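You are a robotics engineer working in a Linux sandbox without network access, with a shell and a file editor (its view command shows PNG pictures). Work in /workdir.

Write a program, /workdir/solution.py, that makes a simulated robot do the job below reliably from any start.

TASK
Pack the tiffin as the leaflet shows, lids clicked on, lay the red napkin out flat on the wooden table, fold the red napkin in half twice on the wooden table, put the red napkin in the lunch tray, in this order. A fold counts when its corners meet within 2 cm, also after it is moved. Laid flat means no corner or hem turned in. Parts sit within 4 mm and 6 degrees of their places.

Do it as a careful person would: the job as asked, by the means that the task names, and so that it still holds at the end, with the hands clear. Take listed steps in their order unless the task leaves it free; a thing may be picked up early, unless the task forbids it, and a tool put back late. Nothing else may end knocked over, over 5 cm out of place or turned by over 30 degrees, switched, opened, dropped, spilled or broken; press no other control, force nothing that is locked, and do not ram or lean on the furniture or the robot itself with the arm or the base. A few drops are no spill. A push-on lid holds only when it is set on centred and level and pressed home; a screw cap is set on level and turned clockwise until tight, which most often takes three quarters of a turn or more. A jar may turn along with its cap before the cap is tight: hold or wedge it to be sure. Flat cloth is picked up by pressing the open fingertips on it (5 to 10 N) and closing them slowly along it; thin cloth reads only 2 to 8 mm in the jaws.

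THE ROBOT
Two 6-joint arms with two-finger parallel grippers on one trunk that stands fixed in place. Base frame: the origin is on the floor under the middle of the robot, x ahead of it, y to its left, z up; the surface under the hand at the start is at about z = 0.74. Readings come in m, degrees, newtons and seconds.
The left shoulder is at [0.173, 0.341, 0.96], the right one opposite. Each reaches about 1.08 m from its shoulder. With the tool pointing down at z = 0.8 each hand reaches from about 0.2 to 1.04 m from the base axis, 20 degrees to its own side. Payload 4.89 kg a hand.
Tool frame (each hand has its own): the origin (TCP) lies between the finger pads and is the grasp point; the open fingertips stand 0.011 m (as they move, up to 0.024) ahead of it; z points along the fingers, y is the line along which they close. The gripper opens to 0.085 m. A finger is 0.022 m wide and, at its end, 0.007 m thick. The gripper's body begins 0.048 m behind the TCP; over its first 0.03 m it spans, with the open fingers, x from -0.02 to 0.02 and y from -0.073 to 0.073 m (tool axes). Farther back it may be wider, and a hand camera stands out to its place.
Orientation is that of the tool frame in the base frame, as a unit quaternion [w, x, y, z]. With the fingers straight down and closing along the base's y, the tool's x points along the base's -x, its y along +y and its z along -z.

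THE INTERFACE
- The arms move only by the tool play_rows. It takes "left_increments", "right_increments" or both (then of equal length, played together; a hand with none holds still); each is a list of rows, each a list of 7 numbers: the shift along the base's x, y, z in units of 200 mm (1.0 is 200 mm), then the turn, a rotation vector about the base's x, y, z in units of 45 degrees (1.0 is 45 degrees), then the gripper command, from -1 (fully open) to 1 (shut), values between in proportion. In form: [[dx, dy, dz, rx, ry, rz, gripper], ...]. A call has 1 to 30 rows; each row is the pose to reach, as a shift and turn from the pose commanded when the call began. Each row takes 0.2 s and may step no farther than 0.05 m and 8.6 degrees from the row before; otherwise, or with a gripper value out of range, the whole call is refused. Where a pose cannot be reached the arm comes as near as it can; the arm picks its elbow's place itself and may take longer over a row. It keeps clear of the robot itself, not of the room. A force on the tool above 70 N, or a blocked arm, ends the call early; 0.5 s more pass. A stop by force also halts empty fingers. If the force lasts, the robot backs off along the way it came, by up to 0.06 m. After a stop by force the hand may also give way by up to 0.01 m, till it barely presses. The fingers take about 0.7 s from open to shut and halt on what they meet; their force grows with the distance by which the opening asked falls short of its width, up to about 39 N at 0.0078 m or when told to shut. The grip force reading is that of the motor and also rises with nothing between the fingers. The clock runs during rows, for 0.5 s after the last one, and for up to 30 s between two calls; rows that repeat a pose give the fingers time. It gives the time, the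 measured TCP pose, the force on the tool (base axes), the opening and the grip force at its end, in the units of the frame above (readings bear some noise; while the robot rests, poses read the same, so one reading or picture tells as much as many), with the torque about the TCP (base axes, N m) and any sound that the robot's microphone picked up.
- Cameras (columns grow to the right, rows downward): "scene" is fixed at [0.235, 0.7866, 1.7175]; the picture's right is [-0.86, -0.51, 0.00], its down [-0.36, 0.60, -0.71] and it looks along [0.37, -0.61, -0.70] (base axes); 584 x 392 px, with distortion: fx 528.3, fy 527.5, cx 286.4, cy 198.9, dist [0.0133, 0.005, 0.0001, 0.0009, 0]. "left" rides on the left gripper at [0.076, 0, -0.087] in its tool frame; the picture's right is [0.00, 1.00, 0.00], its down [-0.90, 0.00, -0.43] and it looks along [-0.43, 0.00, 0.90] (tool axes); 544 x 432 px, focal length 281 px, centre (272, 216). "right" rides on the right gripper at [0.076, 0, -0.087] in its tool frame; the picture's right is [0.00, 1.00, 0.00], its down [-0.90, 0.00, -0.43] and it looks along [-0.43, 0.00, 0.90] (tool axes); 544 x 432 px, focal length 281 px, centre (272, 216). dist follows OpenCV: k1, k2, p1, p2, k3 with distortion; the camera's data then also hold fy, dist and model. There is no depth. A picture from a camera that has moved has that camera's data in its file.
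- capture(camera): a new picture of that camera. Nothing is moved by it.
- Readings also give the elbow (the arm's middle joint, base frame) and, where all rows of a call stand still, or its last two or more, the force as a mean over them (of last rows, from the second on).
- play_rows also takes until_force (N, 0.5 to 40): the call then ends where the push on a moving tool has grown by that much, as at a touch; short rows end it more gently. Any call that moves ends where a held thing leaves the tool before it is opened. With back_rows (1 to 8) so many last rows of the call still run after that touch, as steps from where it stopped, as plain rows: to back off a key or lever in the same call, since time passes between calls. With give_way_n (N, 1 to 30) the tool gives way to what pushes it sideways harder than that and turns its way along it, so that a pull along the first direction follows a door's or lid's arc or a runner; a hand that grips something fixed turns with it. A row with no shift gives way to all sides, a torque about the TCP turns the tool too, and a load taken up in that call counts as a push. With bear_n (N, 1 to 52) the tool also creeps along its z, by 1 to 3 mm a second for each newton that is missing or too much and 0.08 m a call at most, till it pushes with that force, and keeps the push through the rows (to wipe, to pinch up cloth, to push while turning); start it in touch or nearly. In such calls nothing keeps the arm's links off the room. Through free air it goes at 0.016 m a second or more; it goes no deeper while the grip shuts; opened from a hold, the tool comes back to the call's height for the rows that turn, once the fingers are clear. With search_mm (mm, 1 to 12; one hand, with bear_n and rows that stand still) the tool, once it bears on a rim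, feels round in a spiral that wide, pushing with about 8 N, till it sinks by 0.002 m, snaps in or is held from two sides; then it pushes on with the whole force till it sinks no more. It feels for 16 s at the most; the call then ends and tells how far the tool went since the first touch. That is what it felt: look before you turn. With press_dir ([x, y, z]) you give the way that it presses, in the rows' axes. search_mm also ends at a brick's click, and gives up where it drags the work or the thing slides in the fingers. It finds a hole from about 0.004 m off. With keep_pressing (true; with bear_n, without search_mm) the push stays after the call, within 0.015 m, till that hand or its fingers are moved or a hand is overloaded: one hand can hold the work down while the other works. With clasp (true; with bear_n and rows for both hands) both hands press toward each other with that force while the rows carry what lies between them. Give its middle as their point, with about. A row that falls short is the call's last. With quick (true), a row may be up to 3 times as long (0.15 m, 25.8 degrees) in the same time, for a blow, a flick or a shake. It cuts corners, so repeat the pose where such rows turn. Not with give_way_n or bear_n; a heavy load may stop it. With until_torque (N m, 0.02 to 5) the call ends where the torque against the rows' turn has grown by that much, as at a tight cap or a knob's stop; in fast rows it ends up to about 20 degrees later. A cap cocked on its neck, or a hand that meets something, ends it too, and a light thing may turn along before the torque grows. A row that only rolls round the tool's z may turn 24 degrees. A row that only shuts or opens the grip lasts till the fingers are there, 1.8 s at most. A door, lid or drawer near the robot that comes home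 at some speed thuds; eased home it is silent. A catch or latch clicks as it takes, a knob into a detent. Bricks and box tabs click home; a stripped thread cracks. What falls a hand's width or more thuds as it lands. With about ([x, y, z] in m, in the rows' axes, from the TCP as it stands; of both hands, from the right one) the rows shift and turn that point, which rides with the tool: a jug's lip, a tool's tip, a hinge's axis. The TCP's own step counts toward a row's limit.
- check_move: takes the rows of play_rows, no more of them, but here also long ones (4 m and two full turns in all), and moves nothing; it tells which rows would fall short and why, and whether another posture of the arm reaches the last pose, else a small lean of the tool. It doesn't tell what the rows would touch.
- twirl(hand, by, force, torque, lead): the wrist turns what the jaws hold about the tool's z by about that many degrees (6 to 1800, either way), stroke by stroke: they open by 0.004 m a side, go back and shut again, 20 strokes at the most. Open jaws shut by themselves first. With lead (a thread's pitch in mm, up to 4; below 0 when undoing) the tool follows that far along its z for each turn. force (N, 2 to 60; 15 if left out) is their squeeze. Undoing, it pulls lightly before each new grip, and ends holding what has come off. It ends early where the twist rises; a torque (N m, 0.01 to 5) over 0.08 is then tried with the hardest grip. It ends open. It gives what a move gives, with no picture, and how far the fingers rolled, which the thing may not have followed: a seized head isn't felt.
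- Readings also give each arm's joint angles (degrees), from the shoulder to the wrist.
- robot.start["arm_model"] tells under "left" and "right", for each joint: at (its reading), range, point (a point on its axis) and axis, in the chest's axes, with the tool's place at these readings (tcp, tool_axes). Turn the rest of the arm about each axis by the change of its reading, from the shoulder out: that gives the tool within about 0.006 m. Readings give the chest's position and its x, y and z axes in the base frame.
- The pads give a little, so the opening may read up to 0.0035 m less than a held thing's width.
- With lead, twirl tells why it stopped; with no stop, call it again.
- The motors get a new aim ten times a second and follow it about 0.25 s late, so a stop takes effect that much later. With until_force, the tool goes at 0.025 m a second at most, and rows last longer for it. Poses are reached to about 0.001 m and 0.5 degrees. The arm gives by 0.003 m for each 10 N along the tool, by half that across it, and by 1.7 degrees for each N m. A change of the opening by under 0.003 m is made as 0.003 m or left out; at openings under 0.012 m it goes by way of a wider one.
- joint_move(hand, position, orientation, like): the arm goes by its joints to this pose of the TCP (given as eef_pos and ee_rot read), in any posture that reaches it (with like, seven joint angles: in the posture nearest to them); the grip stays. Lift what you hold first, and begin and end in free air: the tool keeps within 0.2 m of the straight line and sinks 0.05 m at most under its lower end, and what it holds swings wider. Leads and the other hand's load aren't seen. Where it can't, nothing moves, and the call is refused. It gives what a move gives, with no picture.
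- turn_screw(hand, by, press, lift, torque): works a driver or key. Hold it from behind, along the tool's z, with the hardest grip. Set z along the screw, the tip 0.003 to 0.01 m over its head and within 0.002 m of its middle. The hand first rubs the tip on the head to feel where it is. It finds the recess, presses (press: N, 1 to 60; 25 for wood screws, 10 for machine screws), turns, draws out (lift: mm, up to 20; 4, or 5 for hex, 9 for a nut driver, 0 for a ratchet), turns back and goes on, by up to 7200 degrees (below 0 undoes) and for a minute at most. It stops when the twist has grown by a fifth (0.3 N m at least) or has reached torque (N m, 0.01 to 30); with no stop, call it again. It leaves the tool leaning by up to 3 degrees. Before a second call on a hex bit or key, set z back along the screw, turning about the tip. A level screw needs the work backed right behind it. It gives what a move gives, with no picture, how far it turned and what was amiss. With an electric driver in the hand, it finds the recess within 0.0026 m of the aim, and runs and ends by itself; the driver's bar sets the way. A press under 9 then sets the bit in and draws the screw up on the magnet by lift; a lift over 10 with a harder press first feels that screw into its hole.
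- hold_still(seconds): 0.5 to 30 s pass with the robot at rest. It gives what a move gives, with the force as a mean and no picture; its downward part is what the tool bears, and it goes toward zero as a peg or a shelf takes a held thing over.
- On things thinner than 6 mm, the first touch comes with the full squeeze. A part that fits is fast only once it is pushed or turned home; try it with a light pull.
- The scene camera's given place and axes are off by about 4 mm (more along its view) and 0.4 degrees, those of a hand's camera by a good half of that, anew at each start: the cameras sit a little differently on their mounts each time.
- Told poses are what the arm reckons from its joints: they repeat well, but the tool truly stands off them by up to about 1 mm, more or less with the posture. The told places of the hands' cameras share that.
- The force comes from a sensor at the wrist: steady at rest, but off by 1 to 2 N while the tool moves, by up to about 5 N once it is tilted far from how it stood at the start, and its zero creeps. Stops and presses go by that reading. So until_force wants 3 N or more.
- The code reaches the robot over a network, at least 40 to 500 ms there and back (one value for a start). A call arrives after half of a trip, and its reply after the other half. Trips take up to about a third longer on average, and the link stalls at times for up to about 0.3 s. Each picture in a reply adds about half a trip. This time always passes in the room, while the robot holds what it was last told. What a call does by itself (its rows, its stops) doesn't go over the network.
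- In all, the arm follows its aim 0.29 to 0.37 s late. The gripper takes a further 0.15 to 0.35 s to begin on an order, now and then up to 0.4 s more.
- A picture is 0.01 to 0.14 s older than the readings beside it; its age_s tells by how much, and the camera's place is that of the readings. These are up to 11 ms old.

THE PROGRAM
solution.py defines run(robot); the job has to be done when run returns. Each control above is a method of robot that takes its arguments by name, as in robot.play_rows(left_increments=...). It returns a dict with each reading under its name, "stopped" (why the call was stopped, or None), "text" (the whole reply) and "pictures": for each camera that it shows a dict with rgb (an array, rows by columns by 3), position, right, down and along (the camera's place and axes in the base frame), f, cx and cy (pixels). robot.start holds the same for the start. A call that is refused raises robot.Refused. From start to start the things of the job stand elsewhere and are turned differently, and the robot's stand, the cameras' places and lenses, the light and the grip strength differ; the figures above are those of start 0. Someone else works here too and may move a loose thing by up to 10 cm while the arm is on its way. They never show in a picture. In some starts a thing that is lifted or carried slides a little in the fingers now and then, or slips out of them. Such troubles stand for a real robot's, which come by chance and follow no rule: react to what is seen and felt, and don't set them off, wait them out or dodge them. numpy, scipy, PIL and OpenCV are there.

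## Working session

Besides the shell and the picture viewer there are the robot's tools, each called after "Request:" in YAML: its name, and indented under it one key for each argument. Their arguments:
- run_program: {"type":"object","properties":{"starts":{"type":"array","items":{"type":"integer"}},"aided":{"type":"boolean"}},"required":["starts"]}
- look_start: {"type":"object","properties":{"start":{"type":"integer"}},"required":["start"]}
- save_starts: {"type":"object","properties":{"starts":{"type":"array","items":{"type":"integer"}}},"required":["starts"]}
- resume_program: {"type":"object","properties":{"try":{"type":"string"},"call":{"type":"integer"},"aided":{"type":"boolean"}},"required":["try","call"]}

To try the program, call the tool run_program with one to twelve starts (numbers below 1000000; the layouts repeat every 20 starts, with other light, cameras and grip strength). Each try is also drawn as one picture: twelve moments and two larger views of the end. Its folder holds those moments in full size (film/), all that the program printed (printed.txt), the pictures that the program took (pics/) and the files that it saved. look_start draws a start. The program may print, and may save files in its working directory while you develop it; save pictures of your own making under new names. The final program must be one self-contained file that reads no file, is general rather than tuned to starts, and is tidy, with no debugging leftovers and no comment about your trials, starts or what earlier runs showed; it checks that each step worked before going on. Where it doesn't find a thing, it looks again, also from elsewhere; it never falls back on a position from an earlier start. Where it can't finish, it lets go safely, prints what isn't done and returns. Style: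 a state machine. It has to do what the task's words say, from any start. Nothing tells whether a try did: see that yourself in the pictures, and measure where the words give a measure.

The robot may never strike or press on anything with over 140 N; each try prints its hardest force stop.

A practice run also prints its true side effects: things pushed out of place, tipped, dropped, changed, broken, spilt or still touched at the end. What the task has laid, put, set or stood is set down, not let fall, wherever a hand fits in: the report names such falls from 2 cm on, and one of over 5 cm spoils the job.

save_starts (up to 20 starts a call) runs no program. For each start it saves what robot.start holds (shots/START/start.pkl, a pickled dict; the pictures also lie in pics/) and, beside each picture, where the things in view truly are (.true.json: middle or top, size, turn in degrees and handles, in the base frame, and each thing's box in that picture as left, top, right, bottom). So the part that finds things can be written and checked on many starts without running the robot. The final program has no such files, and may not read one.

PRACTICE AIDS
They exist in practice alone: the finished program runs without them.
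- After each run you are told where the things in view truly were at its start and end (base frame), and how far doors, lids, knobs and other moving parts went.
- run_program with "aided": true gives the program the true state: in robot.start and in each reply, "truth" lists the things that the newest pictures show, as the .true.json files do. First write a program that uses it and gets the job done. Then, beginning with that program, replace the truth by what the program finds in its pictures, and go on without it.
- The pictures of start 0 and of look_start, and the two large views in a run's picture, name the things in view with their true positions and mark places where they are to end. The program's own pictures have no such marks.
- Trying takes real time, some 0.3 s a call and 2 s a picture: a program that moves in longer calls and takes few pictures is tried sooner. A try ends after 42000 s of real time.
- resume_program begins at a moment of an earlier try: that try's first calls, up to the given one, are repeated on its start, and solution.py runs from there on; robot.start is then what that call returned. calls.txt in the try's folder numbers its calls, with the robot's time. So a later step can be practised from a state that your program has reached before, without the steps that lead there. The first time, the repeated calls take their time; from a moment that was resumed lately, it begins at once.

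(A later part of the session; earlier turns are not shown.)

```bash
cd /workdir && cat dev/build.sh dev/hook.py dev/x.py dev/s.sh dev/pk.py; cat dev/h_carryover.py | sed -n 1,400p | grep -n "def " 
```

```text
#!/bin/bash
# build.sh [run file]: development build;  build.sh final: clean build
cd /workdir
if [ "$1" = final ]; then cat src/*.py | grep -v '#DBG' > solution.py; else cat src/*.py dev/hook.py $1 > solution.py; fi
python3 -m py_compile solution.py && wc -l solution.py; date


# ---- development hooks
import pickle, builtins
np.set_printoptions(precision=1, suppress=True, linewidth=200)
_log = open('log.txt', 'w'); _n = [0]; _truth = {}
def print(*a):
    builtins.print(*a, file=_log, flush=True)
    if str(a[0])[:1] != ' ': builtins.print(*a)
def _tr(r):
    t = r.get('truth') or []
    if isinstance(t, dict): t = t.get('things', t)
    _truth.update({x['name']: x for x in t})
def keep(rig, hand, reply):
    _n[0] += 1; _tr(reply); c = rig.cameras[hand]
    pickle.dump(dict(reply, mount=c.mount, wood_sum=c.wood_sum, state={k: v for k, v in rig.readings.items() if k not in ('pictures', 'arm_model')}), open(f'cap_{_n[0]:03d}.pkl', 'wb'))
    print(f'  pic {_n[0]} {hand}')
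def played(rig, goals, options):
    l = rig.readings; _tr(l)
    for h in goals:
        print(f"      t={l['time_s']} {h[0]} p={l[h+'_eef_pos']} e={(rig.pos(h)-goals[h].pos)*1000} F={l[h+'_contact_force']} g={l[h+'_finger_gap']}/{l[h+'_finger_force']}", {k: v for k, v in options.items() if k != 'press_dir'} or '', l.get('heard', ''), (l['stopped'] or '')[10:85], 'REACH' if 'out of reach' in l['text'] else '')
_N = {'bottom tin': ('bottom tiffin tin', .023), 'mayo tub': ('mini mayo tub', .014), 'tub lid': ('white tub lid', .0052), 'cooling ring': ('cooling ring', .0085), 'cutlet tin': ('cutlet tin', .025), 'tiffin lid': ('tiffin lid', -.009)}
def report(rig, tag, part, disc, share):
    n, h = _N[part.name]; t = _truth.get(n)
    print(f'  {tag} {part.name} {disc.centre*1000} tilt {disc.tilt:.1f} share {share:.2f}', f"ERR {(disc.centre-h*disc.axis-t['centre'])*1000} truetilt {t['tilt']}" if t else '')
K = {}
def _corners(n):
    t = _truth.get('red napkin')
    if not t or 'own_corners' not in t: return ''
    c = np.array(t['own_corners']); o = ((c - at(n.spot(0), TABLE)) * 1000).round().astype(int)
    d = np.linalg.norm(c[:, None] - c[None], axis=-1) * 1000
    return ' '.join(f'{x},{y},{z}' for x, y, z in o) + f" top {round(t['top_z']*1000-740)} open {t['lies_open']}" + (f' SPREAD {d.max():.0f}' if d.max() < 100 else f' PAIRS {d[0,1]:.0f} {d[2,3]:.0f}' if d[0, 1] < 80 else f' DIAG {d[0,2]-d[1,3]:.0f}')
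def seen(n):
    s = n.sheet; o = ((s.corners - n.spot(0)) * 1000).round().astype(int)
    print(' SEEN', ' '.join(f'{x},{y}' for x, y, z in o), f'share {s.share:.3f} skew {s.skew*1000:.0f} sides', (s.sides * 1000).round(), 'dents', (s.dents * 1000).round(), '| TRUE', _corners(n), 'pic', _n[0], 'call', _calls[0])
    im = np.nan_to_num(s.colours).clip(0, 255).astype(np.uint8)[:, :, ::-1].copy()
    px = lambda p: np.round((np.array(p) - s.grid[0, 0])[:, 1::-1] / PLAN_STEP).astype(np.int32)
    cv2.polylines(im, [px(s.outline)], True, (0, 160, 0)); cv2.polylines(im, [px(s.corners)], True, (255, 0, 0))
    for p in px(_truth.get('red napkin', {}).get('own_corners', np.zeros((0, 3)))): cv2.circle(im, tuple(map(int, p)), 2, (0, 0, 0), -1)
    cv2.imwrite(f'sheet_{_n[0]:03d}.png', im[::-1, ::-1])
def peek(n, tag, hands):
    if not K.get('peek'): return
    for h in hands: n.rig.look(h)
    if not hands: _tr(n.rig.robot.capture(camera='scene'))
    print(' PEEK', tag, _corners(n), 'gaps', n.rig.gap(LEFT), n.rig.gap(RIGHT), 'pic', _n[0], 'call', _calls[0])
_calls = [0]
def counted(robot):
    for name in ('play_rows', 'capture'):
        def wrap(f):
            def g(**k): _calls[0] += 1; return f(**k)
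            return g
        setattr(robot, name, wrap(getattr(robot, name)))
def which(robot): return {np.float64(0.235): 0, np.float64(-0.1028): 1, np.float64(0.0339): 2, np.float64(0.2115): 3, np.float64(0.0981): 4, np.float64(0.5448): 5, np.float64(0.0393): 6, np.float64(0.1422): 7, np.float64(-0.0284): 8, np.float64(0.2096): 9, np.float64(0.1327): 10, np.float64(0.093): 11, np.float64(0.3796): 12, np.float64(0.2513): 13, np.float64(-0.0524): 14, np.float64(0.1878): 15, np.float64(0.2148): 16, np.float64(0.4197): 17, np.float64(0.4542): 18, np.float64(0.367): 19}.get(round(robot.start['pictures']['scene']['position'][0], 4))
def run(robot):
    counted(robot); _tr(robot.start); K['peek'] = 1; i = which(robot)
    K.update(in2=0.018, lean2=8)
    v = dict([dict(open1=0.014, rise1=0), dict(open1=0.03, rise1=0), dict(open1=0.014, rise1=0.006)][i % 3], **[dict(gap2=0.055, f2=8), dict(gap2=0.068, f2=8), dict(gap2=0.055, f2=15), dict(gap2=0.062, f2=11)][i % 4])
    K.update(v); print(' K', v)
    job = Job(robot); job.survey(); job.calibrate()
    print(' MOUNT', job.rig.cameras[LEFT].mount.round(5).tolist())
    n = Napkin(job.rig, job.tiffin); n.survey()
    try:
        for step in (n.spread, n.shake_out, n.square_up, n.fold_once, n.fold_twice):
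            n.look()
            if step != n.square_up or abs(n.sheet.skew) > 0.006: step()
        n.look()
    except Trouble as e: print(step.__name__, e)
#!/bin/bash
# summary of last run's logs
cd /workdir; n=$(ls runs | tail -1 | cut -d_ -f1); for d in runs/${2:-$n}_*; do echo "== $d"; grep -E "${1:-SEEN|PEEK|^[^ ]}" $d/log.txt; done
"""montage of saved captures: pk.py out cols scale files..."""
import sys, pickle, cv2, numpy as np
def sheet(ims, cols, out='/workdir/v/a.png'):
    H=max(i.shape[0] for i in ims); W=max(i.shape[1] for i in ims)
    ims=[cv2.copyMakeBorder(i,0,H-i.shape[0],0,W-i.shape[1],0) for i in ims]
    while len(ims)%cols: ims.append(np.zeros_like(ims[0]))
    cv2.imwrite(out,np.vstack([np.hstack(ims[i:i+cols]) for i in range(0,len(ims),cols)]))
def label(im, t):
    im=np.ascontiguousarray(im); cv2.putText(im,str(t),(3,14),0,0.5,(0,255,0),1); return im
if __name__=='__main__':
    ims=[]
    for f in sys.argv[3:]:
        p=next(iter(pickle.load(open(f,'rb'))['pictures'].values()))
        im=np.array(p['rgb'])[::-1,::-1,::-1].copy(); s=float(sys.argv[2])
        ims.append(label(cv2.resize(im,None,fx=s,fy=s,interpolation=cv2.INTER_AREA if s<1 else cv2.INTER_CUBIC),f.split('start')[1][:-4]))
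    sheet(ims,int(sys.argv[1]))
11:    def __init__(self, rig, tiffin):
20:    def spot(self, ahead, left=0.0):
24:    def lookout(self, hand, point, lean=0.0):
31:    def look_over(self, hand, point, lean=0.0):
35:    def locate_tray(self):
48:    def survey(self):
59:    def look(self):
73:    def far_corners(self):
76:    def spread(self):
86:    def shake_out(self):
90:        def holding(ahead, height, lean=15):
113:    def fold_once(self):
122:        def holding(left, height, x=0):
139:    def fold_twice(self):
147:        def holding(share, height, gap=0.0):
```

View /workdir/v/a.png

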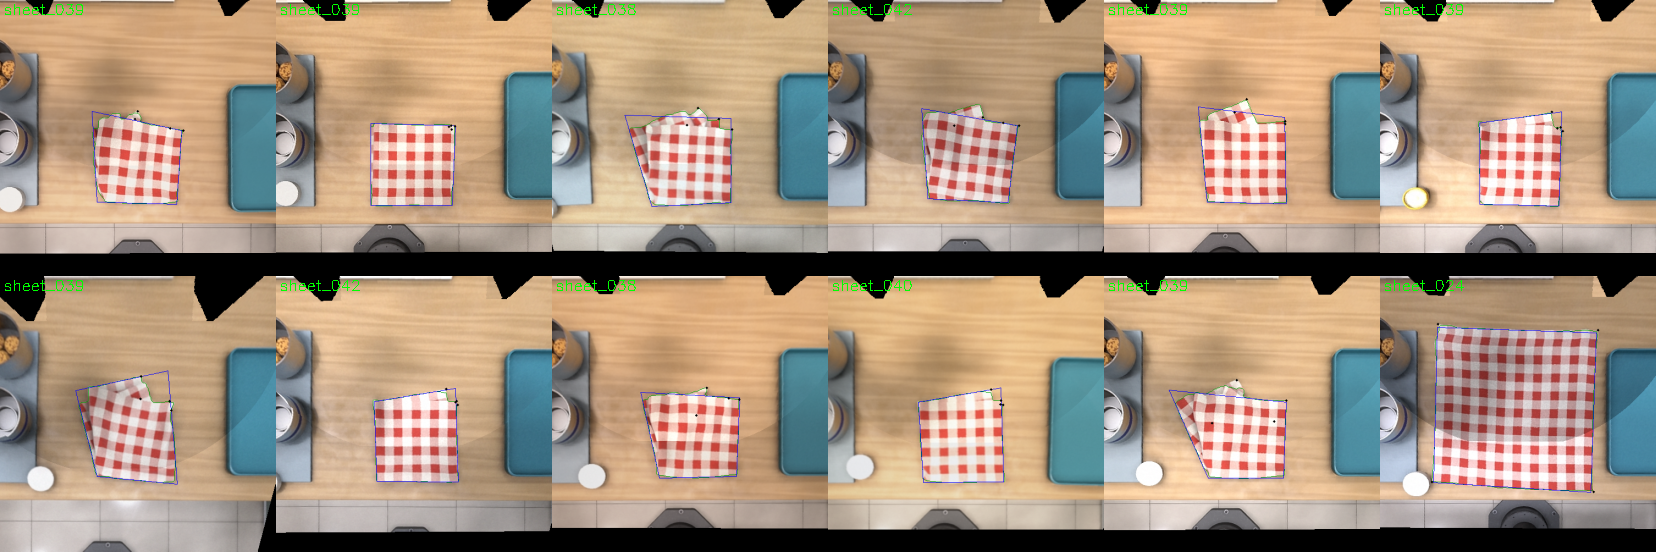

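```bash
cd /workdir && dev/s.sh "SEEN|PEEK (up|down|pinch2)|^ K|^[^ ]" 046 | cut -c1-260; cat dev/lab.py; sed -n 110,170p dev/h_carryover.py
```

```text
== runs/046_start0
 K {'open1': 0.014, 'rise1': 0, 'gap2': 0.055, 'f2': 8}
 SEEN 391,87 431,-56 69,-56 66,78 share 0.407 skew -37 sides [149. 362. 134. 325.] dents [ 0. 11.  1.  1.] | TRUE 401,97,1 394,-83,4 69,-72,1 73,93,2 top 51 open 0.4 DIAG 6 pic 10 call 22
 SEEN 405,188 401,-183 61,-55 71,54 share 0.658 skew 15 sides [371. 363. 109. 360.] dents [30. 24.  0.  0.] | TRUE 379,177,1 378,-174,6 48,-65,1 63,77,6 top 36 open 0.66 DIAG 7 pic 13 call 35
 PEEK down 376,147,1 374,-146,1 23,-187,1 23,164,8 top 15 open 0.94 DIAG 18 gaps 0.0019 0.0019 pic 20 call 56
 SEEN 371,178 371,-171 23,-179 18,163 share 0.991 skew 12 sides [349. 348. 343. 353.] dents [2. 0. 2. 4.] | TRUE 376,178,1 376,-174,1 25,-184,1 22,164,7 top 7 open 0.98 DIAG 15 pic 24 call 66
 SEEN 370,175 375,-174 25,-178 17,170 share 1.002 skew -2 sides [350. 350. 347. 353.] dents [0. 0. 1. 1.] | TRUE 374,177,1 380,-177,1 24,-185,1 18,168,8 top 8 open 1.0 DIAG 3 pic 27 call 80
 PEEK up1 377,4,24 371,3,25 14,-17,33 21,15,27 top 201 open 0.09 PAIRS 6 33 gaps 0.0019 0.0019 pic 28 call 90
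 PEEK down1 379,-98,1 376,-101,1 18,-102,1 21,-95,1 top 23 open 0.49 PAIRS 4 8 gaps 0.0019 0.0019 pic 30 call 95
 SEEN 374,86 374,-89 16,-89 20,86 share 0.512 skew 4 sides [175. 358. 175. 353.] dents [0. 2. 8. 0.] | TRUE 379,-88,1 371,-88,2 13,-75,3 21,-87,1 top 14 open 0.51 PAIRS 8 15 pic 32 call 102
 PEEK pinch2 361,-81,1 347,-84,2 36,-74,4 42,-85,1 top 26 open 0.45 PAIRS 14 13 gaps 0.0038 0.0093 pic 35 call 111
 PEEK up2 209,-20,1 195,-86,38 171,-68,25 199,-4,1 top 207 open 0.09 SPREAD 90 gaps 0.0019 0.0093 pic 35 call 113
 PEEK down2 248,0,3 203,-99,6 210,-70,1 231,6,2 top 45 open 0.25 DIAG -29 gaps 0.0019 0.0026 pic 37 call 118
 SEEN 248,100 205,-96 45,-85 50,88 share 0.266 skew 33 sides [200. 161. 174. 198.] dents [25.  0.  6. 15.] | TRUE 248,0,2 206,-99,6 210,-70,1 231,6,2 top 45 open 0.26 DIAG -28 pic 39 call 126
== runs/046_start1
 K {'open1': 0.03, 'rise1': 0, 'gap2': 0.068, 'f2': 8}
 SEEN 388,85 428,-54 68,-61 65,77 share 0.405 skew -34 sides [145. 360. 137. 324.] dents [0. 7. 1. 0.] | TRUE 399,96,1 392,-83,4 67,-73,1 71,92,2 top 51 open 0.4 DIAG 7 pic 10 call 22
 SEEN 412,199 396,-180 58,-58 69,28 share 0.659 skew 50 sides [380. 359.  87. 383.] dents [42. 19.  0.  2.] | TRUE 377,179,1 380,-173,2 45,-63,1 73,90,1 top 33 open 0.66 DIAG 7 pic 13 call 35
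 PEEK down 377,146,1 376,-146,1 22,-186,1 24,170,5 top 15 open 0.93 DIAG 13 gaps 0.002 0.002 pic 20 call 56
 SEEN 372,176 372,-173 22,-177 22,167 share 0.994 skew 8 sides [349. 350. 344. 350.] dents [0. 0. 4. 2.] | TRUE 376,178,1 377,-175,1 22,-183,1 23,170,5 top 6 open 0.98 DIAG 11 pic 24 call 66
 SEEN 372,176 374,-174 23,-177 23,168 share 0.994 skew 5 sides [350. 351. 344. 348.] dents [0. 0. 2. 1.] | TRUE 376,177,1 379,-176,1 22,-184,1 22,169,5 top 5 open 0.99 DIAG 9 pic 27 call 80
 PEEK up1 376,-15,31 377,-16,39 21,-8,26 21,13,26 top 202 open 0.09 PAIRS 8 21 gaps 0.002 0.002 pic 28 call 89
 PEEK down1 382,-89,1 381,-89,2 22,-104,1 24,-96,1 top 24 open 0.48 PAIRS 1 8 gaps 0.002 0.002 pic 30 call 94
 SEEN 370,90 377,-84 22,-80 18,94 share 0.504 skew -14 sides [174. 355. 174. 352.] dents [0. 4. 0. 0.] | TRUE 376,-82,1 376,-73,1 18,-82,2 21,-79,1 top 12 open 0.5 PAIRS 9 4 pic 32 call 101
 PEEK pinch2 347,-82,1 346,-74,2 52,-83,1 52,-80,1 top 30 open 0.42 PAIRS 8 3 gaps 0.0032 0.0032 pic 35 call 110
 PEEK up2 202,-88,43 204,-83,43 182,-84,43 195,-78,40 top 217 open 0.05 SPREAD 22 gaps 0.0032 0.0032 pic 35 call 112
 PEEK down2 215,-90,1 216,-81,4 208,-83,1 214,-77,2 top 38 open 0.24 SPREAD 13 gaps 0.0032 0.0032 pic 37 call 117
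 SEEN 221,94 216,-91 42,-84 42,94 share 0.259 skew -2 sides [184. 174. 177. 179.] dents [6. 2. 2. 2.] | TRUE 215,-90,1 216,-81,5 208,-83,1 214,-77,2 top 18 open 0.27 SPREAD 13 pic 39 call 125
== runs/046_start11
 K {'open1': 0.014, 'rise1': 0.006, 'gap2': 0.062, 'f2': 11}
 SEEN 389,91 428,-49 68,-56 65,83 share 0.408 skew -34 sides [146. 360. 138. 325.] dents [0. 7. 0. 0.] | TRUE 400,103,1 393,-76,4 68,-66,1 72,99,2 top 51 open 0.4 DIAG 7 pic 9 call 20
 SEEN 421,167 391,-180 59,-54 83,117 share 0.655 skew -2 sides [348. 355. 173. 342.] dents [41. 15.  0.  4.] | TRUE 375,180,1 381,-170,1 47,-56,1 75,96,1 top 33 open 0.65 DIAG -1 pic 12 call 33
 PEEK down 377,146,3 363,-152,1 39,-191,1 25,163,6 top 18 open 0.93 DIAG 15 gaps 0.0021 0.0021 pic 19 call 55
 SEEN 373,174 380,-169 33,-186 22,159 share 0.982 skew 11 sides [343. 348. 345. 352.] dents [2. 3. 5. 3.] | TRUE 377,177,1 380,-174,1 39,-191,1 26,162,6 top 9 open 0.98 DIAG 12 pic 23 call 65
 SEEN 374,174 382,-172 32,-184 21,162 share 0.996 skew 4 sides [346. 349. 347. 353.] dents [2. 0. 3. 2.] | TRUE 377,177,1 387,-174,1 36,-191,1 23,164,7 top 7 open 0.99 DIAG 5 pic 26 call 79
 PEEK up1 378,-1,28 366,-2,27 13,-22,32 24,14,28 top 202 open 0.09 PAIRS 12 38 gaps 0.0023 0.0016 pic 27 call 88
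 PEEK down1 380,-94,1 366,-116,1 10,-102,1 25,-99,1 top 22 open 0.5 PAIRS 26 15 gaps 0.0023 0.0016 pic 29 call 93
 SEEN 370,88 385,-90 16,-90 16,84 share 0.515 skew -12 sides [178. 369. 174. 354.] dents [10. 17.  5.  8.] | TRUE 386,-70,1 370,-88,1 13,-85,1 30,-92,1 top 17 open 0.51 PAIRS 24 18 pic 31 call 100
 PEEK pinch2 365,-65,1 347,-82,1 43,-82,1 52,-84,1 top 28 open 0.43 PAIRS 25 9 gaps 0.0032 0.0108 pic 34 call 109
 PEEK up2 233,-21,1 199,-80,38 184,-64,20 169,-2,1 top 212 open 0.08 SPREAD 91 gaps 0.0032 0.0103 pic 34 call 111
 PEEK down2 255,-18,1 208,-91,1 231,-63,1 218,6,0 top 37 open 0.28 SPREAD 98 gaps 0.0032 0.0021 pic 36 call 116
 SEEN 239,142 232,-90 48,-90 41,83 share 0.305 skew 42 sides [232. 184. 173. 207.] dents [31. 25.  2.  7.] | TRUE 255,-18,1 208,-92,1 231,-63,1 218,6,0 top 29 open 0.3 SPREAD 99 pic 38 call 124
== runs/046_start14
 K {'open1': 0.014, 'rise1': 0.006, 'gap2': 0.055, 'f2': 15}
 SEEN 390,86 430,-53 68,-59 65,80 share 0.408 skew -36 sides [145. 362. 139. 325.] dents [0. 8. 1. 1.] | TRUE 400,98,1 393,-82,4 68,-71,1 72,94,2 top 51 open 0.4 DIAG 6 pic 13 call 28
 SEEN 407,190 400,-183 61,-53 72,51 share 0.657 skew 20 sides [373. 364. 104. 363.] dents [33. 22.  0.  0.] | TRUE 379,177,1 378,-173,7 48,-64,1 64,76,6 top 35 open 0.66 DIAG 9 pic 16 call 41
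 PEEK down 377,145,1 374,-145,1 22,-185,1 24,167,7 top 15 open 0.93 DIAG 16 gaps 0.0023 0.002 pic 23 call 62
 SEEN 371,173 371,-174 21,-177 21,165 share 0.988 skew 7 sides [347. 350. 343. 350.] dents [0. 0. 4. 4.] | TRUE 377,174,1 375,-179,1 22,-184,1 24,166,7 top 7 open 0.97 DIAG 12 pic 27 call 72
 SEEN 372,172 374,-178 21,-178 21,168 share 1.002 skew 1 sides [349. 353. 346. 351.] dents [0. 0. 2. 2.] | TRUE 378,173,1 378,-180,1 21,-184,1 23,169,8 top 8 open 0.98 DIAG 7 pic 30 call 87
 PEEK up1 377,1,24 371,-4,24 15,-19,32 22,14,27 top 201 open 0.08 PAIRS 8 34 gaps 0.002 0.002 pic 31 call 96
 PEEK down1 379,-98,1 375,-103,1 17,-100,2 25,-100,1 top 22 open 0.49 PAIRS 6 8 gaps 0.002 0.002 pic 33 call 101
 SEEN 375,74 375,-102 15,-92 20,82 share 0.510 skew -4 sides [176. 360. 174. 355.] dents [0. 5. 6. 6.] | TRUE 378,-98,1 371,-104,1 12,-88,2 22,-94,1 top 14 open 0.51 PAIRS 9 12 pic 35 call 108
 PEEK pinch2 361,-91,1 349,-97,1 37,-85,1 46,-90,1 top 17 open 0.44 PAIRS 13 10 gaps 0.0044 0.0108 pic 38 call 117
 PEEK up2 256,-53,1 177,-107,37 173,-74,21 188,-6,1 top 199 open 0.1 DIAG -20 gaps 0.0029 0.0104 pic 38 call 119
 PEEK down2 234,-37,1 215,-116,1 222,-82,1 217,25,1 top 36 open 0.28 DIAG -94 gaps 0.0029 0.01 pic 40 call 124
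 SEEN 253,96 216,-113 48,-92 56,83 share 0.297 skew 26 sides [212. 169. 175. 198.] dents [14.  0.  0.  4.] | TRUE 234,-37,1 216,-116,1 222,-82,1 217,25,1 top 35 open 0.29 DIAG -94 pic 42 call 132
== runs/046_start2
 K {'open1': 0.014, 'rise1': 0.006, 'gap2': 0.055, 'f2': 15}
 SEEN 388,89 429,-52 68,-57 66,80 share 0.406 skew -35 sides [146. 361. 137. 322.] dents [0. 9. 1. 0.] | TRUE 400,99,1 393,-80,4 68,-70,1 72,95,2 top 51 open 0.4 DIAG 7 pic 10 call 22
 SEEN 407,193 401,-180 60,-53 70,42 share 0.655 skew 26 sides [372. 364.  96. 369.] dents [33. 26.  0.  0.] | TRUE 378,179,1 377,-171,2 47,-63,1 64,78,6 top 36 open 0.66 DIAG 10 pic 13 call 35
 PEEK down 376,146,1 377,-146,1 26,-189,1 23,162,7 top 15 open 0.93 DIAG 15 gaps 0.002 0.002 pic 20 call 56
 SEEN 372,179 374,-170 28,-180 19,161 share 0.988 skew 11 sides [349. 347. 342. 353.] dents [1. 0. 2. 4.] | TRUE 376,180,1 380,-173,1 28,-186,1 23,162,7 top 7 open 0.98 DIAG 15 pic 24 call 66
 SEEN 370,177 379,-172 27,-181 18,166 share 1.004 skew 1 sides [349. 352. 347. 352.] dents [0. 0. 3. 2.] | TRUE 375,179,1 383,-176,1 28,-187,1 20,165,8 top 8 open 0.99 DIAG 6 pic 27 call 80
 PEEK up1 378,7,26 372,3,26 15,-7,33 23,15,29 top 203 open 0.08 PAIRS 7 24 gaps 0.002 0.002 pic 28 call 89
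 PEEK down1 378,-96,1 371,-103,1 16,-97,2 22,-94,1 top 25 open 0.49 PAIRS 10 7 gaps 0.002 0.002 pic 30 call 94
 SEEN 374,75 374,-103 16,-91 18,83 share 0.512 skew -7 sides [178. 358. 174. 356.] dents [ 0.  5.  0. 12.] | TRUE 378,-96,1 371,-103,1 13,-92,1 22,-93,1 top 14 open 0.51 PAIRS 10 9 pic 32 call 101
 PEEK pinch2 358,-90,1 350,-94,1 35,-88,1 43,-88,1 top 22 open 0.44 PAIRS 9 8 gaps 0.0032 0.0108 pic 35 call 110
 PEEK up2 246,-25,1 204,-96,36 174,-90,20 194,-22,1 top 202 open 0.09 SPREAD 99 gaps 0.0032 0.0104 pic 35 call 112
 PEEK down2 257,-19,1 219,-95,2 226,-94,1 245,5,0 top 35 open 0.27 DIAG -22 gaps 0.0032 0.0104 pic 37 call 117
 SEEN 257,95 234,-94 46,-98 49,75 share 0.284 skew 35 sides [190. 188. 173. 209.] dents [29.  8.  3.  2.] | TRUE 274,-11,1 220,-95,2 226,-94,1 245,16,0 top 33 open 0.28 DIAG -18 pic 39 call 125
== runs/046_start3
 K {'open1': 0.014, 'rise1': 0, 'gap2': 0.062, 'f2': 11}
 SEEN 389,87 428,-54 68,-57 65,81 share 0.405 skew -36 sides [146. 360. 138. 324.] dents [0. 9. 1. 1.] | TRUE 400,98,1 393,-82,4 68,-71,1 72,94,2 top 51 open 0.4 DIAG 6 pic 10 call 22
 SEEN 414,182 391,-181 59,-55 77,72 share 0.648 skew 24 sides [363. 355. 128. 355.] dents [39. 14.  0.  0.] | TRUE 376,177,1 380,-173,5 47,-61,1 75,90,1 top 34 open 0.65 DIAG 3 pic 13 call 35
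 PEEK down 378,144,1 366,-145,1 32,-193,1 25,162,6 top 25 open 0.93 DIAG 24 gaps 0.0023 0.002 pic 20 call 56
 SEEN 371,178 375,-170 31,-181 23,161 share 0.978 skew 11 sides [348. 344. 343. 349.] dents [4. 2. 4. 3.] | TRUE 378,175,1 375,-174,1 33,-188,1 24,162,5 top 9 open 0.98 DIAG 15 pic 24 call 66
 SEEN 369,178 377,-169 31,-182 23,165 share 0.982 skew 7 sides [347. 346. 347. 346.] dents [4. 0. 4. 2.] | TRUE 377,176,1 382,-172,1 33,-189,1 22,165,5 top 6 open 0.98 DIAG 8 pic 27 call 80
 PEEK up1 380,-1,35 369,-9,31 17,-16,29 26,8,29 top 205 open 0.09 PAIRS 14 26 gaps 0.002 0.002 pic 28 call 89
 PEEK down1 381,-88,1 373,-99,1 17,-104,2 27,-95,1 top 25 open 0.49 PAIRS 14 13 gaps 0.002 0.002 pic 30 call 94
 SEEN 368,88 379,-86 24,-100 17,75 share 0.502 skew -4 sides [174. 355. 175. 351.] dents [7. 5. 0. 1.] | TRUE 383,-83,1 378,-85,1 23,-103,1 28,-96,1 top 13 open 0.5 PAIRS 5 9 pic 32 call 101
 PEEK pinch2 362,-76,1 349,-83,1 53,-100,1 56,-94,1 top 29 open 0.43 PAIRS 15 7 gaps 0.0035 0.0027 pic 35 call 110
 PEEK up2 216,-70,11 212,-93,42 187,-100,44 204,-86,39 top 215 open 0.06 SPREAD 53 gaps 0.0031 0.0027 pic 35 call 112
 PEEK down2 247,-74,1 216,-94,2 207,-99,1 213,-87,2 top 38 open 0.26 SPREAD 47 gaps 0.0031 0.0027 pic 37 call 117
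 SEEN 222,83 247,-96 41,-90 44,83 share 0.270 skew -20 sides [180. 206. 173. 178.] dents [ 0. 23.  2.  6.] | TRUE 246,-74,1 213,-94,2 205,-98,1 211,-87,2 top 26 open 0.27 SPREAD 48 pic 39 call 125
== runs/046_start4
 K {'open1': 0.03, 'rise1': 0, 'gap2': 0.055, 'f2': 8}
 SEEN 384,90 434,-54 65,-54 69,82 share 0.408 skew -40 sides [152. 369. 136. 315.] dents [0. 9. 3. 0.] | TRUE 401,101,1 394,-79,4 69,-68,1 73,97,2 top 51 open 0.4 DIAG 6 pic 10 call 22
 SEEN 402,188 406,-182 57,-56 76,70 share 0.673 skew 8 sides [370. 371. 128. 347.] dents [27. 30.  0.  0.] | TRUE 380,182,1 381,-171,2 47,-64,1 61,80,7 top 36 open 0.68 DIAG 7 pic 13 call 35
 PEEK down 379,147,1 378,-146,1 26,-186,1 27,166,8 top 15 open 0.93 DIAG 16 gaps 0.002 0.002 pic 20 call 56
 SEEN 374,174 374,-174 23,-177 23,166 share 0.992 skew 8 sides [348. 350. 343. 350.] dents [2. 0. 4. 5.] | TRUE 378,175,1 381,-176,1 27,-185,1 27,165,8 top 8 open 0.98 DIAG 11 pic 24 call 66
 SEEN 375,172 375,-177 24,-179 24,167 share 0.996 skew 5 sides [349. 350. 346. 350.] dents [3. 1. 2. 2.] | TRUE 379,173,1 383,-178,1 27,-185,1 27,167,9 top 9 open 1.0 DIAG 6 pic 27 call 80
 PEEK up1 375,4,25 367,4,28 12,-15,36 22,6,28 top 201 open 0.08 PAIRS 9 25 gaps 0.002 0.002 pic 28 call 89
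 PEEK down1 377,-95,1 371,-102,1 13,-95,1 22,-95,1 top 23 open 0.49 PAIRS 9 9 gaps 0.002 0.002 pic 30 call 94
 SEEN 371,85 371,-89 7,-82 16,95 share 0.515 skew 0 sides [174. 364. 177. 356.] dents [ 0.  3. 13.  1.] | TRUE 374,-87,1 363,-88,1 6,-64,2 21,-82,1 top 17 open 0.51 PAIRS 11 23 pic 32 call 101
 PEEK pinch2 348,-92,1 335,-94,1 29,-64,2 42,-80,1 top 25 open 0.45 PAIRS 13 21 gaps 0.0051 0.0099 pic 35 call 110
 PEEK up2 248,-13,1 198,-86,43 165,-58,23 162,-9,1 top 207 open 0.1 SPREAD 98 gaps 0.0024 0.0099 pic 35 call 112
 PEEK down2 272,-7,1 197,-73,3 218,-69,1 222,-6,1 top 34 open 0.28 SPREAD 100 gaps 0.0024 0.002 pic 37 call 117
 SEEN 240,136 284,-66 37,-86 53,89 share 0.306 skew 23 sides [207. 248. 176. 193.] dents [28. 56.  9.  2.] | TRUE 272,-7,1 197,-73,3 218,-69,1 222,-6,1 top 31 open 0.3 SPREAD 100 pic 39 call 125
== runs/046_start5
 K {'open1': 0.014, 'rise1': 0.006, 'gap2': 0.068, 'f2': 8}
 SEEN 388,84 429,-58 66,-61 66,76 share 0.408 skew -34 sides [147. 363. 137. 322.] dents [0. 9. 1. 0.] | TRUE 400,94,1 393,-86,4 68,-75,1 72,90,2 top 51 open 0.4 DIAG 6 pic 13 call 28
 SEEN 416,168 394,-179 58,-53 84,105 share 0.643 skew 0 sides [348. 359. 161. 337.] dents [35. 19.  0.  0.] | TRUE 376,176,1 380,-173,2 48,-65,1 76,86,1 top 41 open 0.64 DIAG 8 pic 16 call 41
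 PEEK down 378,145,1 381,-146,1 30,-193,1 24,162,6 top 15 open 0.93 DIAG 14 gaps 0.0024 0.0019 pic 23 call 63
 SEEN 373,174 375,-174 28,-185 21,160 share 0.992 skew 11 sides [347. 348. 345. 352.] dents [1. 0. 3. 3.] | TRUE 378,174,1 382,-179,1 30,-192,1 25,161,5 top 6 open 0.99 DIAG 12 pic 27 call 73
 SEEN 372,172 379,-177 29,-185 21,164 share 1.002 skew 1 sides [349. 350. 349. 351.] dents [1. 0. 2. 2.] | TRUE 377,173,1 385,-181,1 29,-192,1 22,163,7 top 7 open 1.0 DIAG 4 pic 30 call 87
 PEEK up1 375,-2,24 370,-3,24 13,-12,35 20,9,29 top 203 open 0.08 PAIRS 5 23 gaps 0.0019 0.0019 pic 31 call 96
 PEEK down1 377,-98,1 375,-104,1 16,-102,2 21,-97,1 top 23 open 0.49 PAIRS 6 7 gaps 0.0019 0.0019 pic 33 call 101
 SEEN 371,76 371,-101 12,-92 19,84 share 0.513 skew -2 sides [177. 359. 176. 352.] dents [1. 5. 5. 7.] | TRUE 376,-98,1 369,-104,1 10,-88,1 20,-95,1 top 14 open 0.51 PAIRS 9 12 pic 35 call 108
 PEEK pinch2 355,-89,1 339,-98,1 42,-89,2 44,-89,1 top 32 open 0.43 PAIRS 18 2 gaps 0.0045 0.0029 pic 38 call 117
 PEEK up2 202,-67,10 202,-94,38 172,-97,41 189,-93,38 top 215 open 0.06 SPREAD 53 gaps 0.004 0.0029 pic 38 call 119
 PEEK down2 244,-71,1 218,-94,3 209,-96,1 215,-92,2 top 41 open 0.25 SPREAD 43 gaps 0.004 0.0029 pic 40 call 124
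 SEEN 217,86 245,-92 41,-97 43,81 share 0.271 skew -12 sides [180. 204. 178. 174.] dents [ 0. 23.  1.  1.] | TRUE 244,-71,1 218,-94,3 209,-96,1 215,-92,2 top 16 open 0.27 SPREAD 43 pic 42 call 132
< truncated lines 113-123 >
 PEEK up2 234,-10,1 206,-102,34 182,-90,19 161,-29,1 top 204 open 0.09 DIAG 5 gaps 0.0025 0.0109 pic 34 call 102
 PEEK down2 247,-36,4 217,-107,1 222,-85,2 186,-14,0 top 44 open 0.26 SPREAD 98 gaps 0.0025 0.0109 pic 36 call 107
 SEEN 236,107 225,-109 53,-102 50,66 share 0.279 skew 30 sides [216. 172. 168. 191.] dents [17.  4.  5.  6.] | TRUE 247,-37,3 221,-108,1 224,-85,1 186,-14,0 top 42 open 0.28 PAIRS 76 81 pic 38 call 115
== runs/046_start7
 K {'open1': 0.03, 'rise1': 0, 'gap2': 0.062, 'f2': 11}
 SEEN 391,104 432,-35 69,-41 65,98 share 0.410 skew -37 sides [145. 362. 139. 326.] dents [0. 9. 0. 1.] | TRUE 401,116,1 394,-63,4 69,-53,1 73,112,2 top 51 open 0.4 DIAG 7 pic 11 call 24
 SEEN 414,187 402,-182 62,-49 74,72 share 0.662 skew 9 sides [369. 365. 121. 359.] dents [36. 28.  0.  0.] | TRUE 378,180,1 379,-170,2 48,-53,1 68,90,6 top 37 open 0.66 DIAG -1 pic 14 call 37
 PEEK down 378,146,1 377,-147,1 24,-178,14 26,168,7 top 15 open 0.93 DIAG 8 gaps 0.0021 0.0024 pic 21 call 58
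 SEEN 372,173 372,-171 22,-180 22,168 share 0.991 skew 10 sides [345. 351. 347. 350.] dents [1. 0. 4. 4.] | TRUE 377,175,1 378,-176,1 24,-178,13 26,168,6 top 14 open 0.97 DIAG 7 pic 25 call 68
 SEEN 373,173 375,-175 24,-179 21,170 share 1.003 skew 1 sides [348. 352. 349. 351.] dents [1. 0. 2. 2.] | TRUE 377,174,1 381,-177,1 24,-178,11 24,170,9 top 12 open 0.98 DIAG 1 pic 28 call 82
 PEEK up1 377,3,27 376,-2,26 19,-7,25 24,12,28 top 202 open 0.07 PAIRS 5 20 gaps 0.0021 0.0021 pic 29 call 91
 PEEK down1 377,-95,1 377,-103,1 19,-103,1 21,-89,1 top 26 open 0.48 PAIRS 8 14 gaps 0.0021 0.0021 pic 31 call 96
 SEEN 374,85 372,-89 17,-77 19,99 share 0.509 skew -8 sides [174. 356. 175. 356.] dents [0. 2. 0. 1.] | TRUE 373,-87,1 372,-87,1 14,-78,2 19,-76,1 top 8 open 0.51 PAIRS 1 5 pic 33 call 103
 PEEK pinch2 345,-88,1 343,-88,2 48,-79,2 52,-76,1 top 34 open 0.42 PAIRS 2 5 gaps 0.0027 0.0033 pic 36 call 112
 PEEK up2 205,-47,12 205,-73,36 185,-78,36 201,-70,37 top 215 open 0.06 SPREAD 44 gaps 0.0027 0.0033 pic 36 call 114
 PEEK down2 243,-56,1 220,-78,3 210,-81,1 212,-75,2 top 38 open 0.26 SPREAD 41 gaps 0.0027 0.0033 pic 38 call 119
 SEEN 215,104 246,-77 41,-83 39,93 share 0.272 skew -13 sides [183. 205. 176. 176.] dents [ 0. 24.  0.  7.] | TRUE 243,-55,1 219,-77,4 209,-81,1 211,-75,3 top 26 open 0.27 SPREAD 43 pic 40 call 127
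== runs/046_start8
 K {'open1': 0.014, 'rise1': 0.006, 'gap2': 0.055, 'f2': 8}
 SEEN 388,86 428,-53 68,-59 64,78 share 0.405 skew -35 sides [145. 360. 137. 324.] dents [0. 7. 0. 1.] | TRUE 400,97,1 393,-82,4 68,-72,1 72,93,2 top 51 open 0.4 DIAG 7 pic 10 call 22
 SEEN 403,187 401,-180 59,-55 72,68 share 0.666 skew 10 sides [367. 364. 124. 352.] dents [26. 26.  0.  0.] | TRUE 380,180,1 378,-172,2 47,-65,1 61,76,7 top 36 open 0.67 DIAG 11 pic 13 call 35
 PEEK down 360,131,0 378,-146,1 26,-189,1 24,163,7 top 15 open 0.93 DIAG -7 gaps 0.002 0.002 pic 20 call 56
 SEEN 372,172 372,-175 24,-183 19,161 share 0.992 skew 10 sides [347. 348. 344. 353.] dents [2. 0. 3. 5.] | TRUE 373,173,1 379,-178,1 26,-188,1 24,163,7 top 7 open 0.97 DIAG 8 pic 24 call 66
 SEEN 371,171 377,-176 25,-183 21,165 share 1.000 skew 2 sides [347. 352. 349. 351.] dents [1. 0. 1. 3.] | TRUE 374,171,1 383,-180,1 26,-188,1 22,165,8 top 8 open 0.99 DIAG 1 pic 27 call 80
 PEEK up1 374,6,27 372,3,32 15,-14,39 21,8,29 top 202 open 0.09 PAIRS 6 25 gaps 0.002 0.0016 pic 28 call 89
 PEEK down1 379,-85,1 379,-91,3 20,-95,1 24,-92,1 top 24 open 0.47 PAIRS 6 5 gaps 0.002 0.002 pic 30 call 94
 SEEN 376,80 381,-91 20,-91 23,85 share 0.503 skew -4 sides [172. 360. 177. 354.] dents [14.  7.  7.  7.] | TRUE 381,-85,3 375,-94,2 16,-85,2 28,-92,1 top 18 open 0.51 PAIRS 11 14 pic 32 call 101
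 PEEK pinch2 363,-79,6 355,-88,2 41,-79,2 51,-87,1 top 24 open 0.44 PAIRS 13 13 gaps 0.002 0.0092 pic 35 call 110
 PEEK up2 231,-2,4 205,-93,37 175,-71,24 144,55,1 top 206 open 0.12 DIAG -73 gaps 0.002 0.0088 pic 35 call 112
 PEEK down2 263,10,6 217,-98,3 173,-71,1 170,65,1 top 37 open 0.29 DIAG -48 gaps 0.002 0.0088 pic 37 call 117
 SEEN 242,158 216,-97 50,-91 50,73 share 0.306 skew 77 sides [256. 166. 165. 210.] dents [30.  0.  6.  5.] | TRUE 263,10,6 219,-98,3 173,-71,1 170,65,1 top 37 open 0.31 DIAG -49 pic 39 call 125
== runs/046_start9
 K {'open1': 0.014, 'rise1': 0, 'gap2': 0.068, 'f2': 8}
 SEEN 388,88 428,-53 69,-56 66,80 share 0.404 skew -35 sides [147. 360. 137. 322.] dents [0. 9. 0. 0.] | TRUE 400,100,1 393,-80,4 68,-69,1 72,96,2 top 51 open 0.4 DIAG 6 pic 10 call 22
 SEEN 414,174 390,-184 60,-55 80,89 share 0.653 skew 8 sides [359. 355. 146. 344.] dents [35. 14.  0.  0.] | TRUE 378,176,1 379,-174,6 47,-58,1 76,92,1 top 34 open 0.65 DIAG 2 pic 13 call 36
 PEEK down 385,137,10 372,-143,1 19,-166,1 42,187,6 top 15 open 0.94 DIAG 9 gaps 0.002 0.002 pic 20 call 57
 SEEN 379,176 367,-171 18,-159 40,183 share 0.972 skew 9 sides [347. 349. 343. 339.] dents [4. 0. 4. 3.] | TRUE 386,174,1 373,-175,1 20,-165,1 41,187,5 top 5 open 0.98 DIAG 8 pic 24 call 67
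square_up the fingertips find nothing to bear on
np.set_printoptions(precision=0, suppress=True, linewidth=200)
def T(rig): return np.array(_truth['red napkin']['own_corners'])
def N(rig, tag):
    t = _truth['red napkin']; c = (T(rig) * 1000).round().astype(int)
    print(tag, ' '.join(f'{x},{y},{z-740}' for x, y, z in c), 'top', t['top_z'], 'open', t['lies_open'], 'gaps', rig.gap(LEFT), rig.gap(RIGHT), 'call', _calls[0])
_calls = [0]
def begin(robot):
    rig = Rig(robot); _tr(robot.start)
    for h in (LEFT, RIGHT):
        if rig.gap(h) < 0.008: rig.aims[h].gap = 0.0
    for n in ('play_rows', 'capture'):
        def wrap(f):
            def g(**k): _calls[0] += 1; return f(**k)
            return g
        try: setattr(robot, n, wrap(getattr(robot, n)))
        except Exception: pass
    return rig, ClothHands(rig)
def overview(rig, c, z=1.0):
    rig.travel({LEFT: Pose(at(c + [0.03, 0, 0], z), turn([0, 1, 0], 8) * down(), OPEN), RIGHT: Pose(np.array([0.55, c[1] - 0.38, 0.95]), down(30), OPEN)}, CLEAR, within=0.1)
    return rig.look(LEFT)
def lay_flat(rig, H, edge, mid):
    c = T(rig); fl, fr = c[0], c[1]
    P = {LEFT: tips_at(fl + [-0.014, -0.014, 0], -60, 0, 15), RIGHT: tips_at(fr + [-0.014, 0.014, 0], 60, 0, 15)}
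    H.hover(P); H.bear_on(P, 4)
    x = min(fl[0], fr[0]) - 0.0
    H.drag({LEFT: np.array([x, mid + 0.17, 0]) - fl, RIGHT: np.array([x, mid - 0.17, 0]) - fr}); N(rig, 'spread')
    overview(rig, T(rig).mean(0))
def hang(rig, H, edge, mid, yl=0, yr=0):
    c = T(rig); fl, fr = c[0], c[1]
    P = {LEFT: tips_at(fl + turn(UP, yl).apply([-0.012, -0.013, 0]), yl, 0.04, 15), RIGHT: tips_at(fr + turn(UP, yr).apply([-0.012, 0.013, 0]), yr, 0.04, 15)}
    H.hover(P); H.bear_on(P, 8); rig.look(LEFT); rig.look(RIGHT); H.pinch(P, 8)
    P = {LEFT: tips_at([0, mid + 0.148], 0, 0, 15), RIGHT: tips_at([0, mid - 0.148], 0, 0, 15)}
    H.lift_off(P, 0.04); N(rig, 'held'); rig.look(LEFT); rig.look(RIGHT); assert min(rig.gap(LEFT), rig.gap(RIGHT)) > 0.0005
    rig.move(shifted(P, [edge + 0.1, 0, 0.38]), 0.025); N(rig, 'up')
    rig.move(shifted(P, [edge - 0.04, 0, 0.38]), 0.025)
    rig.move(shifted(P, [edge - 0.04, 0, 0.08]), 0.025); N(rig, 'front')
    rig.move(shifted(P, [edge + 0.345, 0, 0.03]), 0.02); N(rig, 'dragged'); rig.look(LEFT)
    rig.move(shifted(P, [edge + 0.36, 0, 0.005]), 0.01)
    rig.grip(P, 0.04); H.lift_off(P)
    overview(rig, T(rig).mean(0)); N(rig, 'flat')
def spread4(rig):
    c = T(rig)[:, :2]; return round(1000 * max(length(a - b) for a in c for b in c))
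def fold1(rig, H, y_fold):
    c = T(rig); f, n = (c[0] + c[1]) / 2, (c[3] + c[2]) / 2; u = unit(at(f - n, 0)); a = heading(u)
    P = {LEFT: tips_at(n + 0.018 * u, a, 0.04, 10), RIGHT: tips_at(f - 0.010 * u, a, 0.04, 15)}
    w = length((f - n)[:2]) - 0.028; x = n[0] + 0.018
    H.hover(P); H.bear_on(P, 6); rig.look(LEFT); rig.look(RIGHT); H.pinch(P, 6); N(rig, 'pinch')
    y = (f[1] + n[1]) / 2
    P = {LEFT: tips_at([x, 0], 0, 0, 10), RIGHT: tips_at([x + w, 0], 0, 0, 15)}
    rig.move(shifted(P, [-0.03, y, 0.19]), 0.015); N(rig, 'up')
    rig.move(shifted(P, [-0.03, y_fold + 0.21, 0.18]), 0.015); N(rig, 'up'); rig.robot.capture(camera='scene')
    rig.move(shifted(P, [0, y_fold + 0.01, 0.008]), 0.015); N(rig, 'down')
    rig.grip(P, 0.03); rig.move({h: p.opened(0.03) for h, p in shifted(P, [0, y_fold - 0.02, 0.07]).items()}, 0.015)
    overview(rig, np.array([x + 0.15, y_fold + 0.09, 0])); N(rig, 'fold1')
def fold2(rig, H, y_fold, inside=0.019, gap=0.05, roll=40, force=10, past=0.0, side=0.024, leans=(2, 20), roll0=-2, end=0.035):
    c = T(rig); far = max(c[0, 0], c[1, 0]); near = (c[2, 0] + c[3, 0]) / 2; y_far = max(c[0, 1], c[1, 1]); dy = max(c[2, 1], c[3, 1]) - y_far
    def poses(x, z, g=0, roll=0, dy=0):
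        return shifted({LEFT: tips_at([x, y_far - side + dy], -90, g, leans[0], -roll), RIGHT: tips_at([x, y_fold + 0.022 + dy], 90, g, leans[1], roll)}, z * UP)
    P = poses(far - inside, 0, gap, roll0)
    H.hover(P); H.bear_on(P, force); rig.look(LEFT); N(rig, 'press')
    rig.grip(P, 0.025, rows=4, bear_n=force, press_dir=[0, 0, -1]); rig.look(LEFT); N(rig, 'half')
    H.pinch(P, force, 2); N(rig, 'pinch'); rig.look(LEFT)
    c = T(rig); near = (c[2, 0] + c[3, 0]) / 2
    a, b = far - inside, near + end
    for s, z in ((0.03, 0.03), (0.25, 0.09), (0.6, 0.10), (0.9, 0.06)):
        rig.move(poses(a + s * (b - a), z, 0, roll * s, dy * s), 0.015); N(rig, 'way')
    rig.move(poses(b - past, 0.018, 0, roll, dy), 0.01); N(rig, 'down'); rig.look(LEFT); rig.look(RIGHT)
    rig.grip(P, 0.02); rig.move(poses(b - 0.05, 0.04, 0.02, roll, dy), 0.01); N(rig, f'fold2 {spread4(rig)}')
    overview(rig, np.array([near + 0.06, y_fold + 0.09, 0]), 0.9)
def iron2(rig, H):
    c = T(rig); near = c[2:, 0].mean(); y = c[:, 1].mean()
    def poses(x, z): return shifted({LEFT: tips_at([x, y - 0.012], -90, 0.014, 8), RIGHT: tips_at([x, y - 0.152], 90, 0.014, 12)}, z * UP)
    H.hover(poses(near + 0.05, 0)); rig.move(poses(near + 0.05, 0.009), 0.01); rig.move(poses(near + 0.012, 0.007), 0.006); N(rig, 'wiped')
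    rig.press([LEFT, RIGHT], 6, rows=8); rig.move(poses(near + 0.012, 0.04), 0.01); N(rig, f'ironed {spread4(rig)}')
    overview(rig, np.array([near + 0.06, y - 0.085, 0]), 0.9)
def transfer(rig, H, tray, gap=0.05, inside=0.018, height=0.035, force=10, roll=0, last=3):
    box = np.array(_truth['red napkin']['corners']); x = box[:, 0].mean(); y = np.sort(box[:, 1])[:2].mean()
    P = {RIGHT: tips_at([x, y + inside], 0, gap, 0, roll)}
    rig.travel({LEFT: Pose(np.array([0.55, 0.3, 1.0]), down(), OPEN)}, CLEAR)
    H.hover(P); H.bear_on(P, force); rig.look(RIGHT)
    for g in (0.03, 0.014, 0.0):
        a = rig.aims[RIGHT]
        rig.play({RIGHT: a.shifted([0, (a.gap - max(g, 0.005)) / 2, 0]).opened(g)}, rows=6, hold=2, bear_n=force if g else last, press_dir=[0, 0, -1]); N(rig, f'pinch {spread4(rig)}'); rig.look(RIGHT)
    rig.move({RIGHT: tips_at([x, y], 0, 0).shifted(height * UP)}, 0.01); N(rig, f'up {spread4(rig)}')
    end = np.array([tray[0], tray[1] - 0.065])
    for s in (0.3, 0.6, 0.92):
        rig.move({RIGHT: tips_at([x, y] + s * (end - [x, y]), 0, 0).shifted(height * UP)}, 0.01); N(rig, f'way {spread4(rig)}')
    rig.move({RIGHT: tips_at(end, 0, 0).shifted(0.012 * UP)}, 0.01); rig.look(RIGHT)
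    rig.grip(P, 0.035); H.lift_off(P); N(rig, f'tray {spread4(rig)}')
    rig.move({RIGHT: Pose(np.array([tray[0], tray[1], 0.9]), down(), OPEN)}); rig.look(RIGHT)
def spin(rig, H, force=6):
    c = np.array(_truth['red napkin']['centre'])
    rig.travel({LEFT: Pose(np.array([0.55, 0.3, 1.0]), down(), OPEN)}, CLEAR)
    P = {RIGHT: tips_at(c, 45, 0.08)}
    H.hover(P); H.bear_on(P, force); N(rig, 'press')
    rig.play({RIGHT: Pose(rig.aims[RIGHT].pos + [0.035, 0, 0], down(-45), 0.08)}, rows=24, bear_n=force, press_dir=[0, 0, -1])
    H.lift_off(P); N(rig, f'spun {spread4(rig)}')
    rig.move({RIGHT: Pose(at(c, 0.9), down(), OPEN)}); rig.look(RIGHT)

    # -- folding it

    def fold_once(self):
        """Lifts the napkin by its middle line, so that the halves hang together, and lays them down sideways."""
        far_left, far_right, near_right, near_left = self.sheet.corners
        near, far = (near_left + near_right) / 2, (far_left + far_right) / 2
        along, yaw = unit(far - near), heading(far - near)
        aside = K.get('aside', -0.003) * toward(yaw + 90)
        poses = {LEFT: tips_at(near + 0.018 * along + aside, yaw, 0.04, 10), RIGHT: tips_at(far - 0.01 * along + aside, yaw, 0.04, 15)}
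        span = length(far - near) - 0.028 + K.get('taut', 0)

        def holding(left, height, x=0):
            return {LEFT: tips_at(self.spot(0.03 + x, left), 0, 0.0, 10, height=height),
                    RIGHT: tips_at(self.spot(0.03 + x + span, left), 0, 0.0, 15, height=height)}

        self.hands.hover(poses, self.sheet)
        self.hands.bear_on(poses, 6)
        self.hands.pinch(dict.fromkeys(poses, 0 * UP), 6)
        peek(self, 'pinch', poses)  #DBG
        self.hands.carry(holding(0.0, 0.19))
        peek(self, 'up', [])  #DBG
        crease = np.clip(0.01 - self.lane, 0.04, 0.12)
        self.hands.carry(holding(crease - 0.2, 0.18))
        peek(self, 'side', [])  #DBG
        self.hands.carry(holding(crease, 0.008))
        peek(self, 'down', [])  #DBG
        self.hands.release(poses, 0.03, 0.06 * UP + 0.03 * LEFTWARD)

    def fold_twice(self):
        """Carries the far end of the halved napkin over to its near end."""
        far_left, far_right, near_right, near_left = self.sheet.corners
        along = unit(far_left + far_right - near_left - near_right)
        yaw, across = heading(along), np.cross(UP, along)
        starts = {LEFT: far_left - 0.022 * across - 0.019 * along, RIGHT: far_right + 0.03 * across - 0.019 * along}
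        ways = {LEFT: (near_left - far_left) @ along + 0.063, RIGHT: (near_right - far_right) @ along + 0.063}

        def holding(share, height, gap=0.0):
            return {hand: tips_at(starts[hand] + share * ways[hand] * along, yaw - 90 * side, gap, 12 + 10 * side,
                                  side * (2 - 42 * share), height) for hand, side in OUTWARD.items()}

        poses = holding(0.0, 0.0, 0.05)
        self.hands.hover(poses, self.sheet)
        self.hands.bear_on(poses, 10)
        peek(self, 'press', poses)  #DBG
        self.hands.pinch(dict.fromkeys(poses, -along), 10)
        peek(self, 'pinch', poses)  #DBG
        for share, height in ((0.1, 0.03), (0.3, 0.09), (0.6, 0.1), (0.9, 0.06)):
            self.hands.carry(holding(share, height))
        self.hands.carry(holding(1.0, 0.018), 0.01)
        peek(self, 'down', poses)  #DBG
        self.hands.release(poses, 0.02, 0.022 * UP - 0.05 * along)
        self.rig.move({hand: tips_at(self.rig.pos(hand), yaw - 90 * side, AJAR, 12, height=0.07) for hand, side in OUTWARD.items()}, within=0.03)
```

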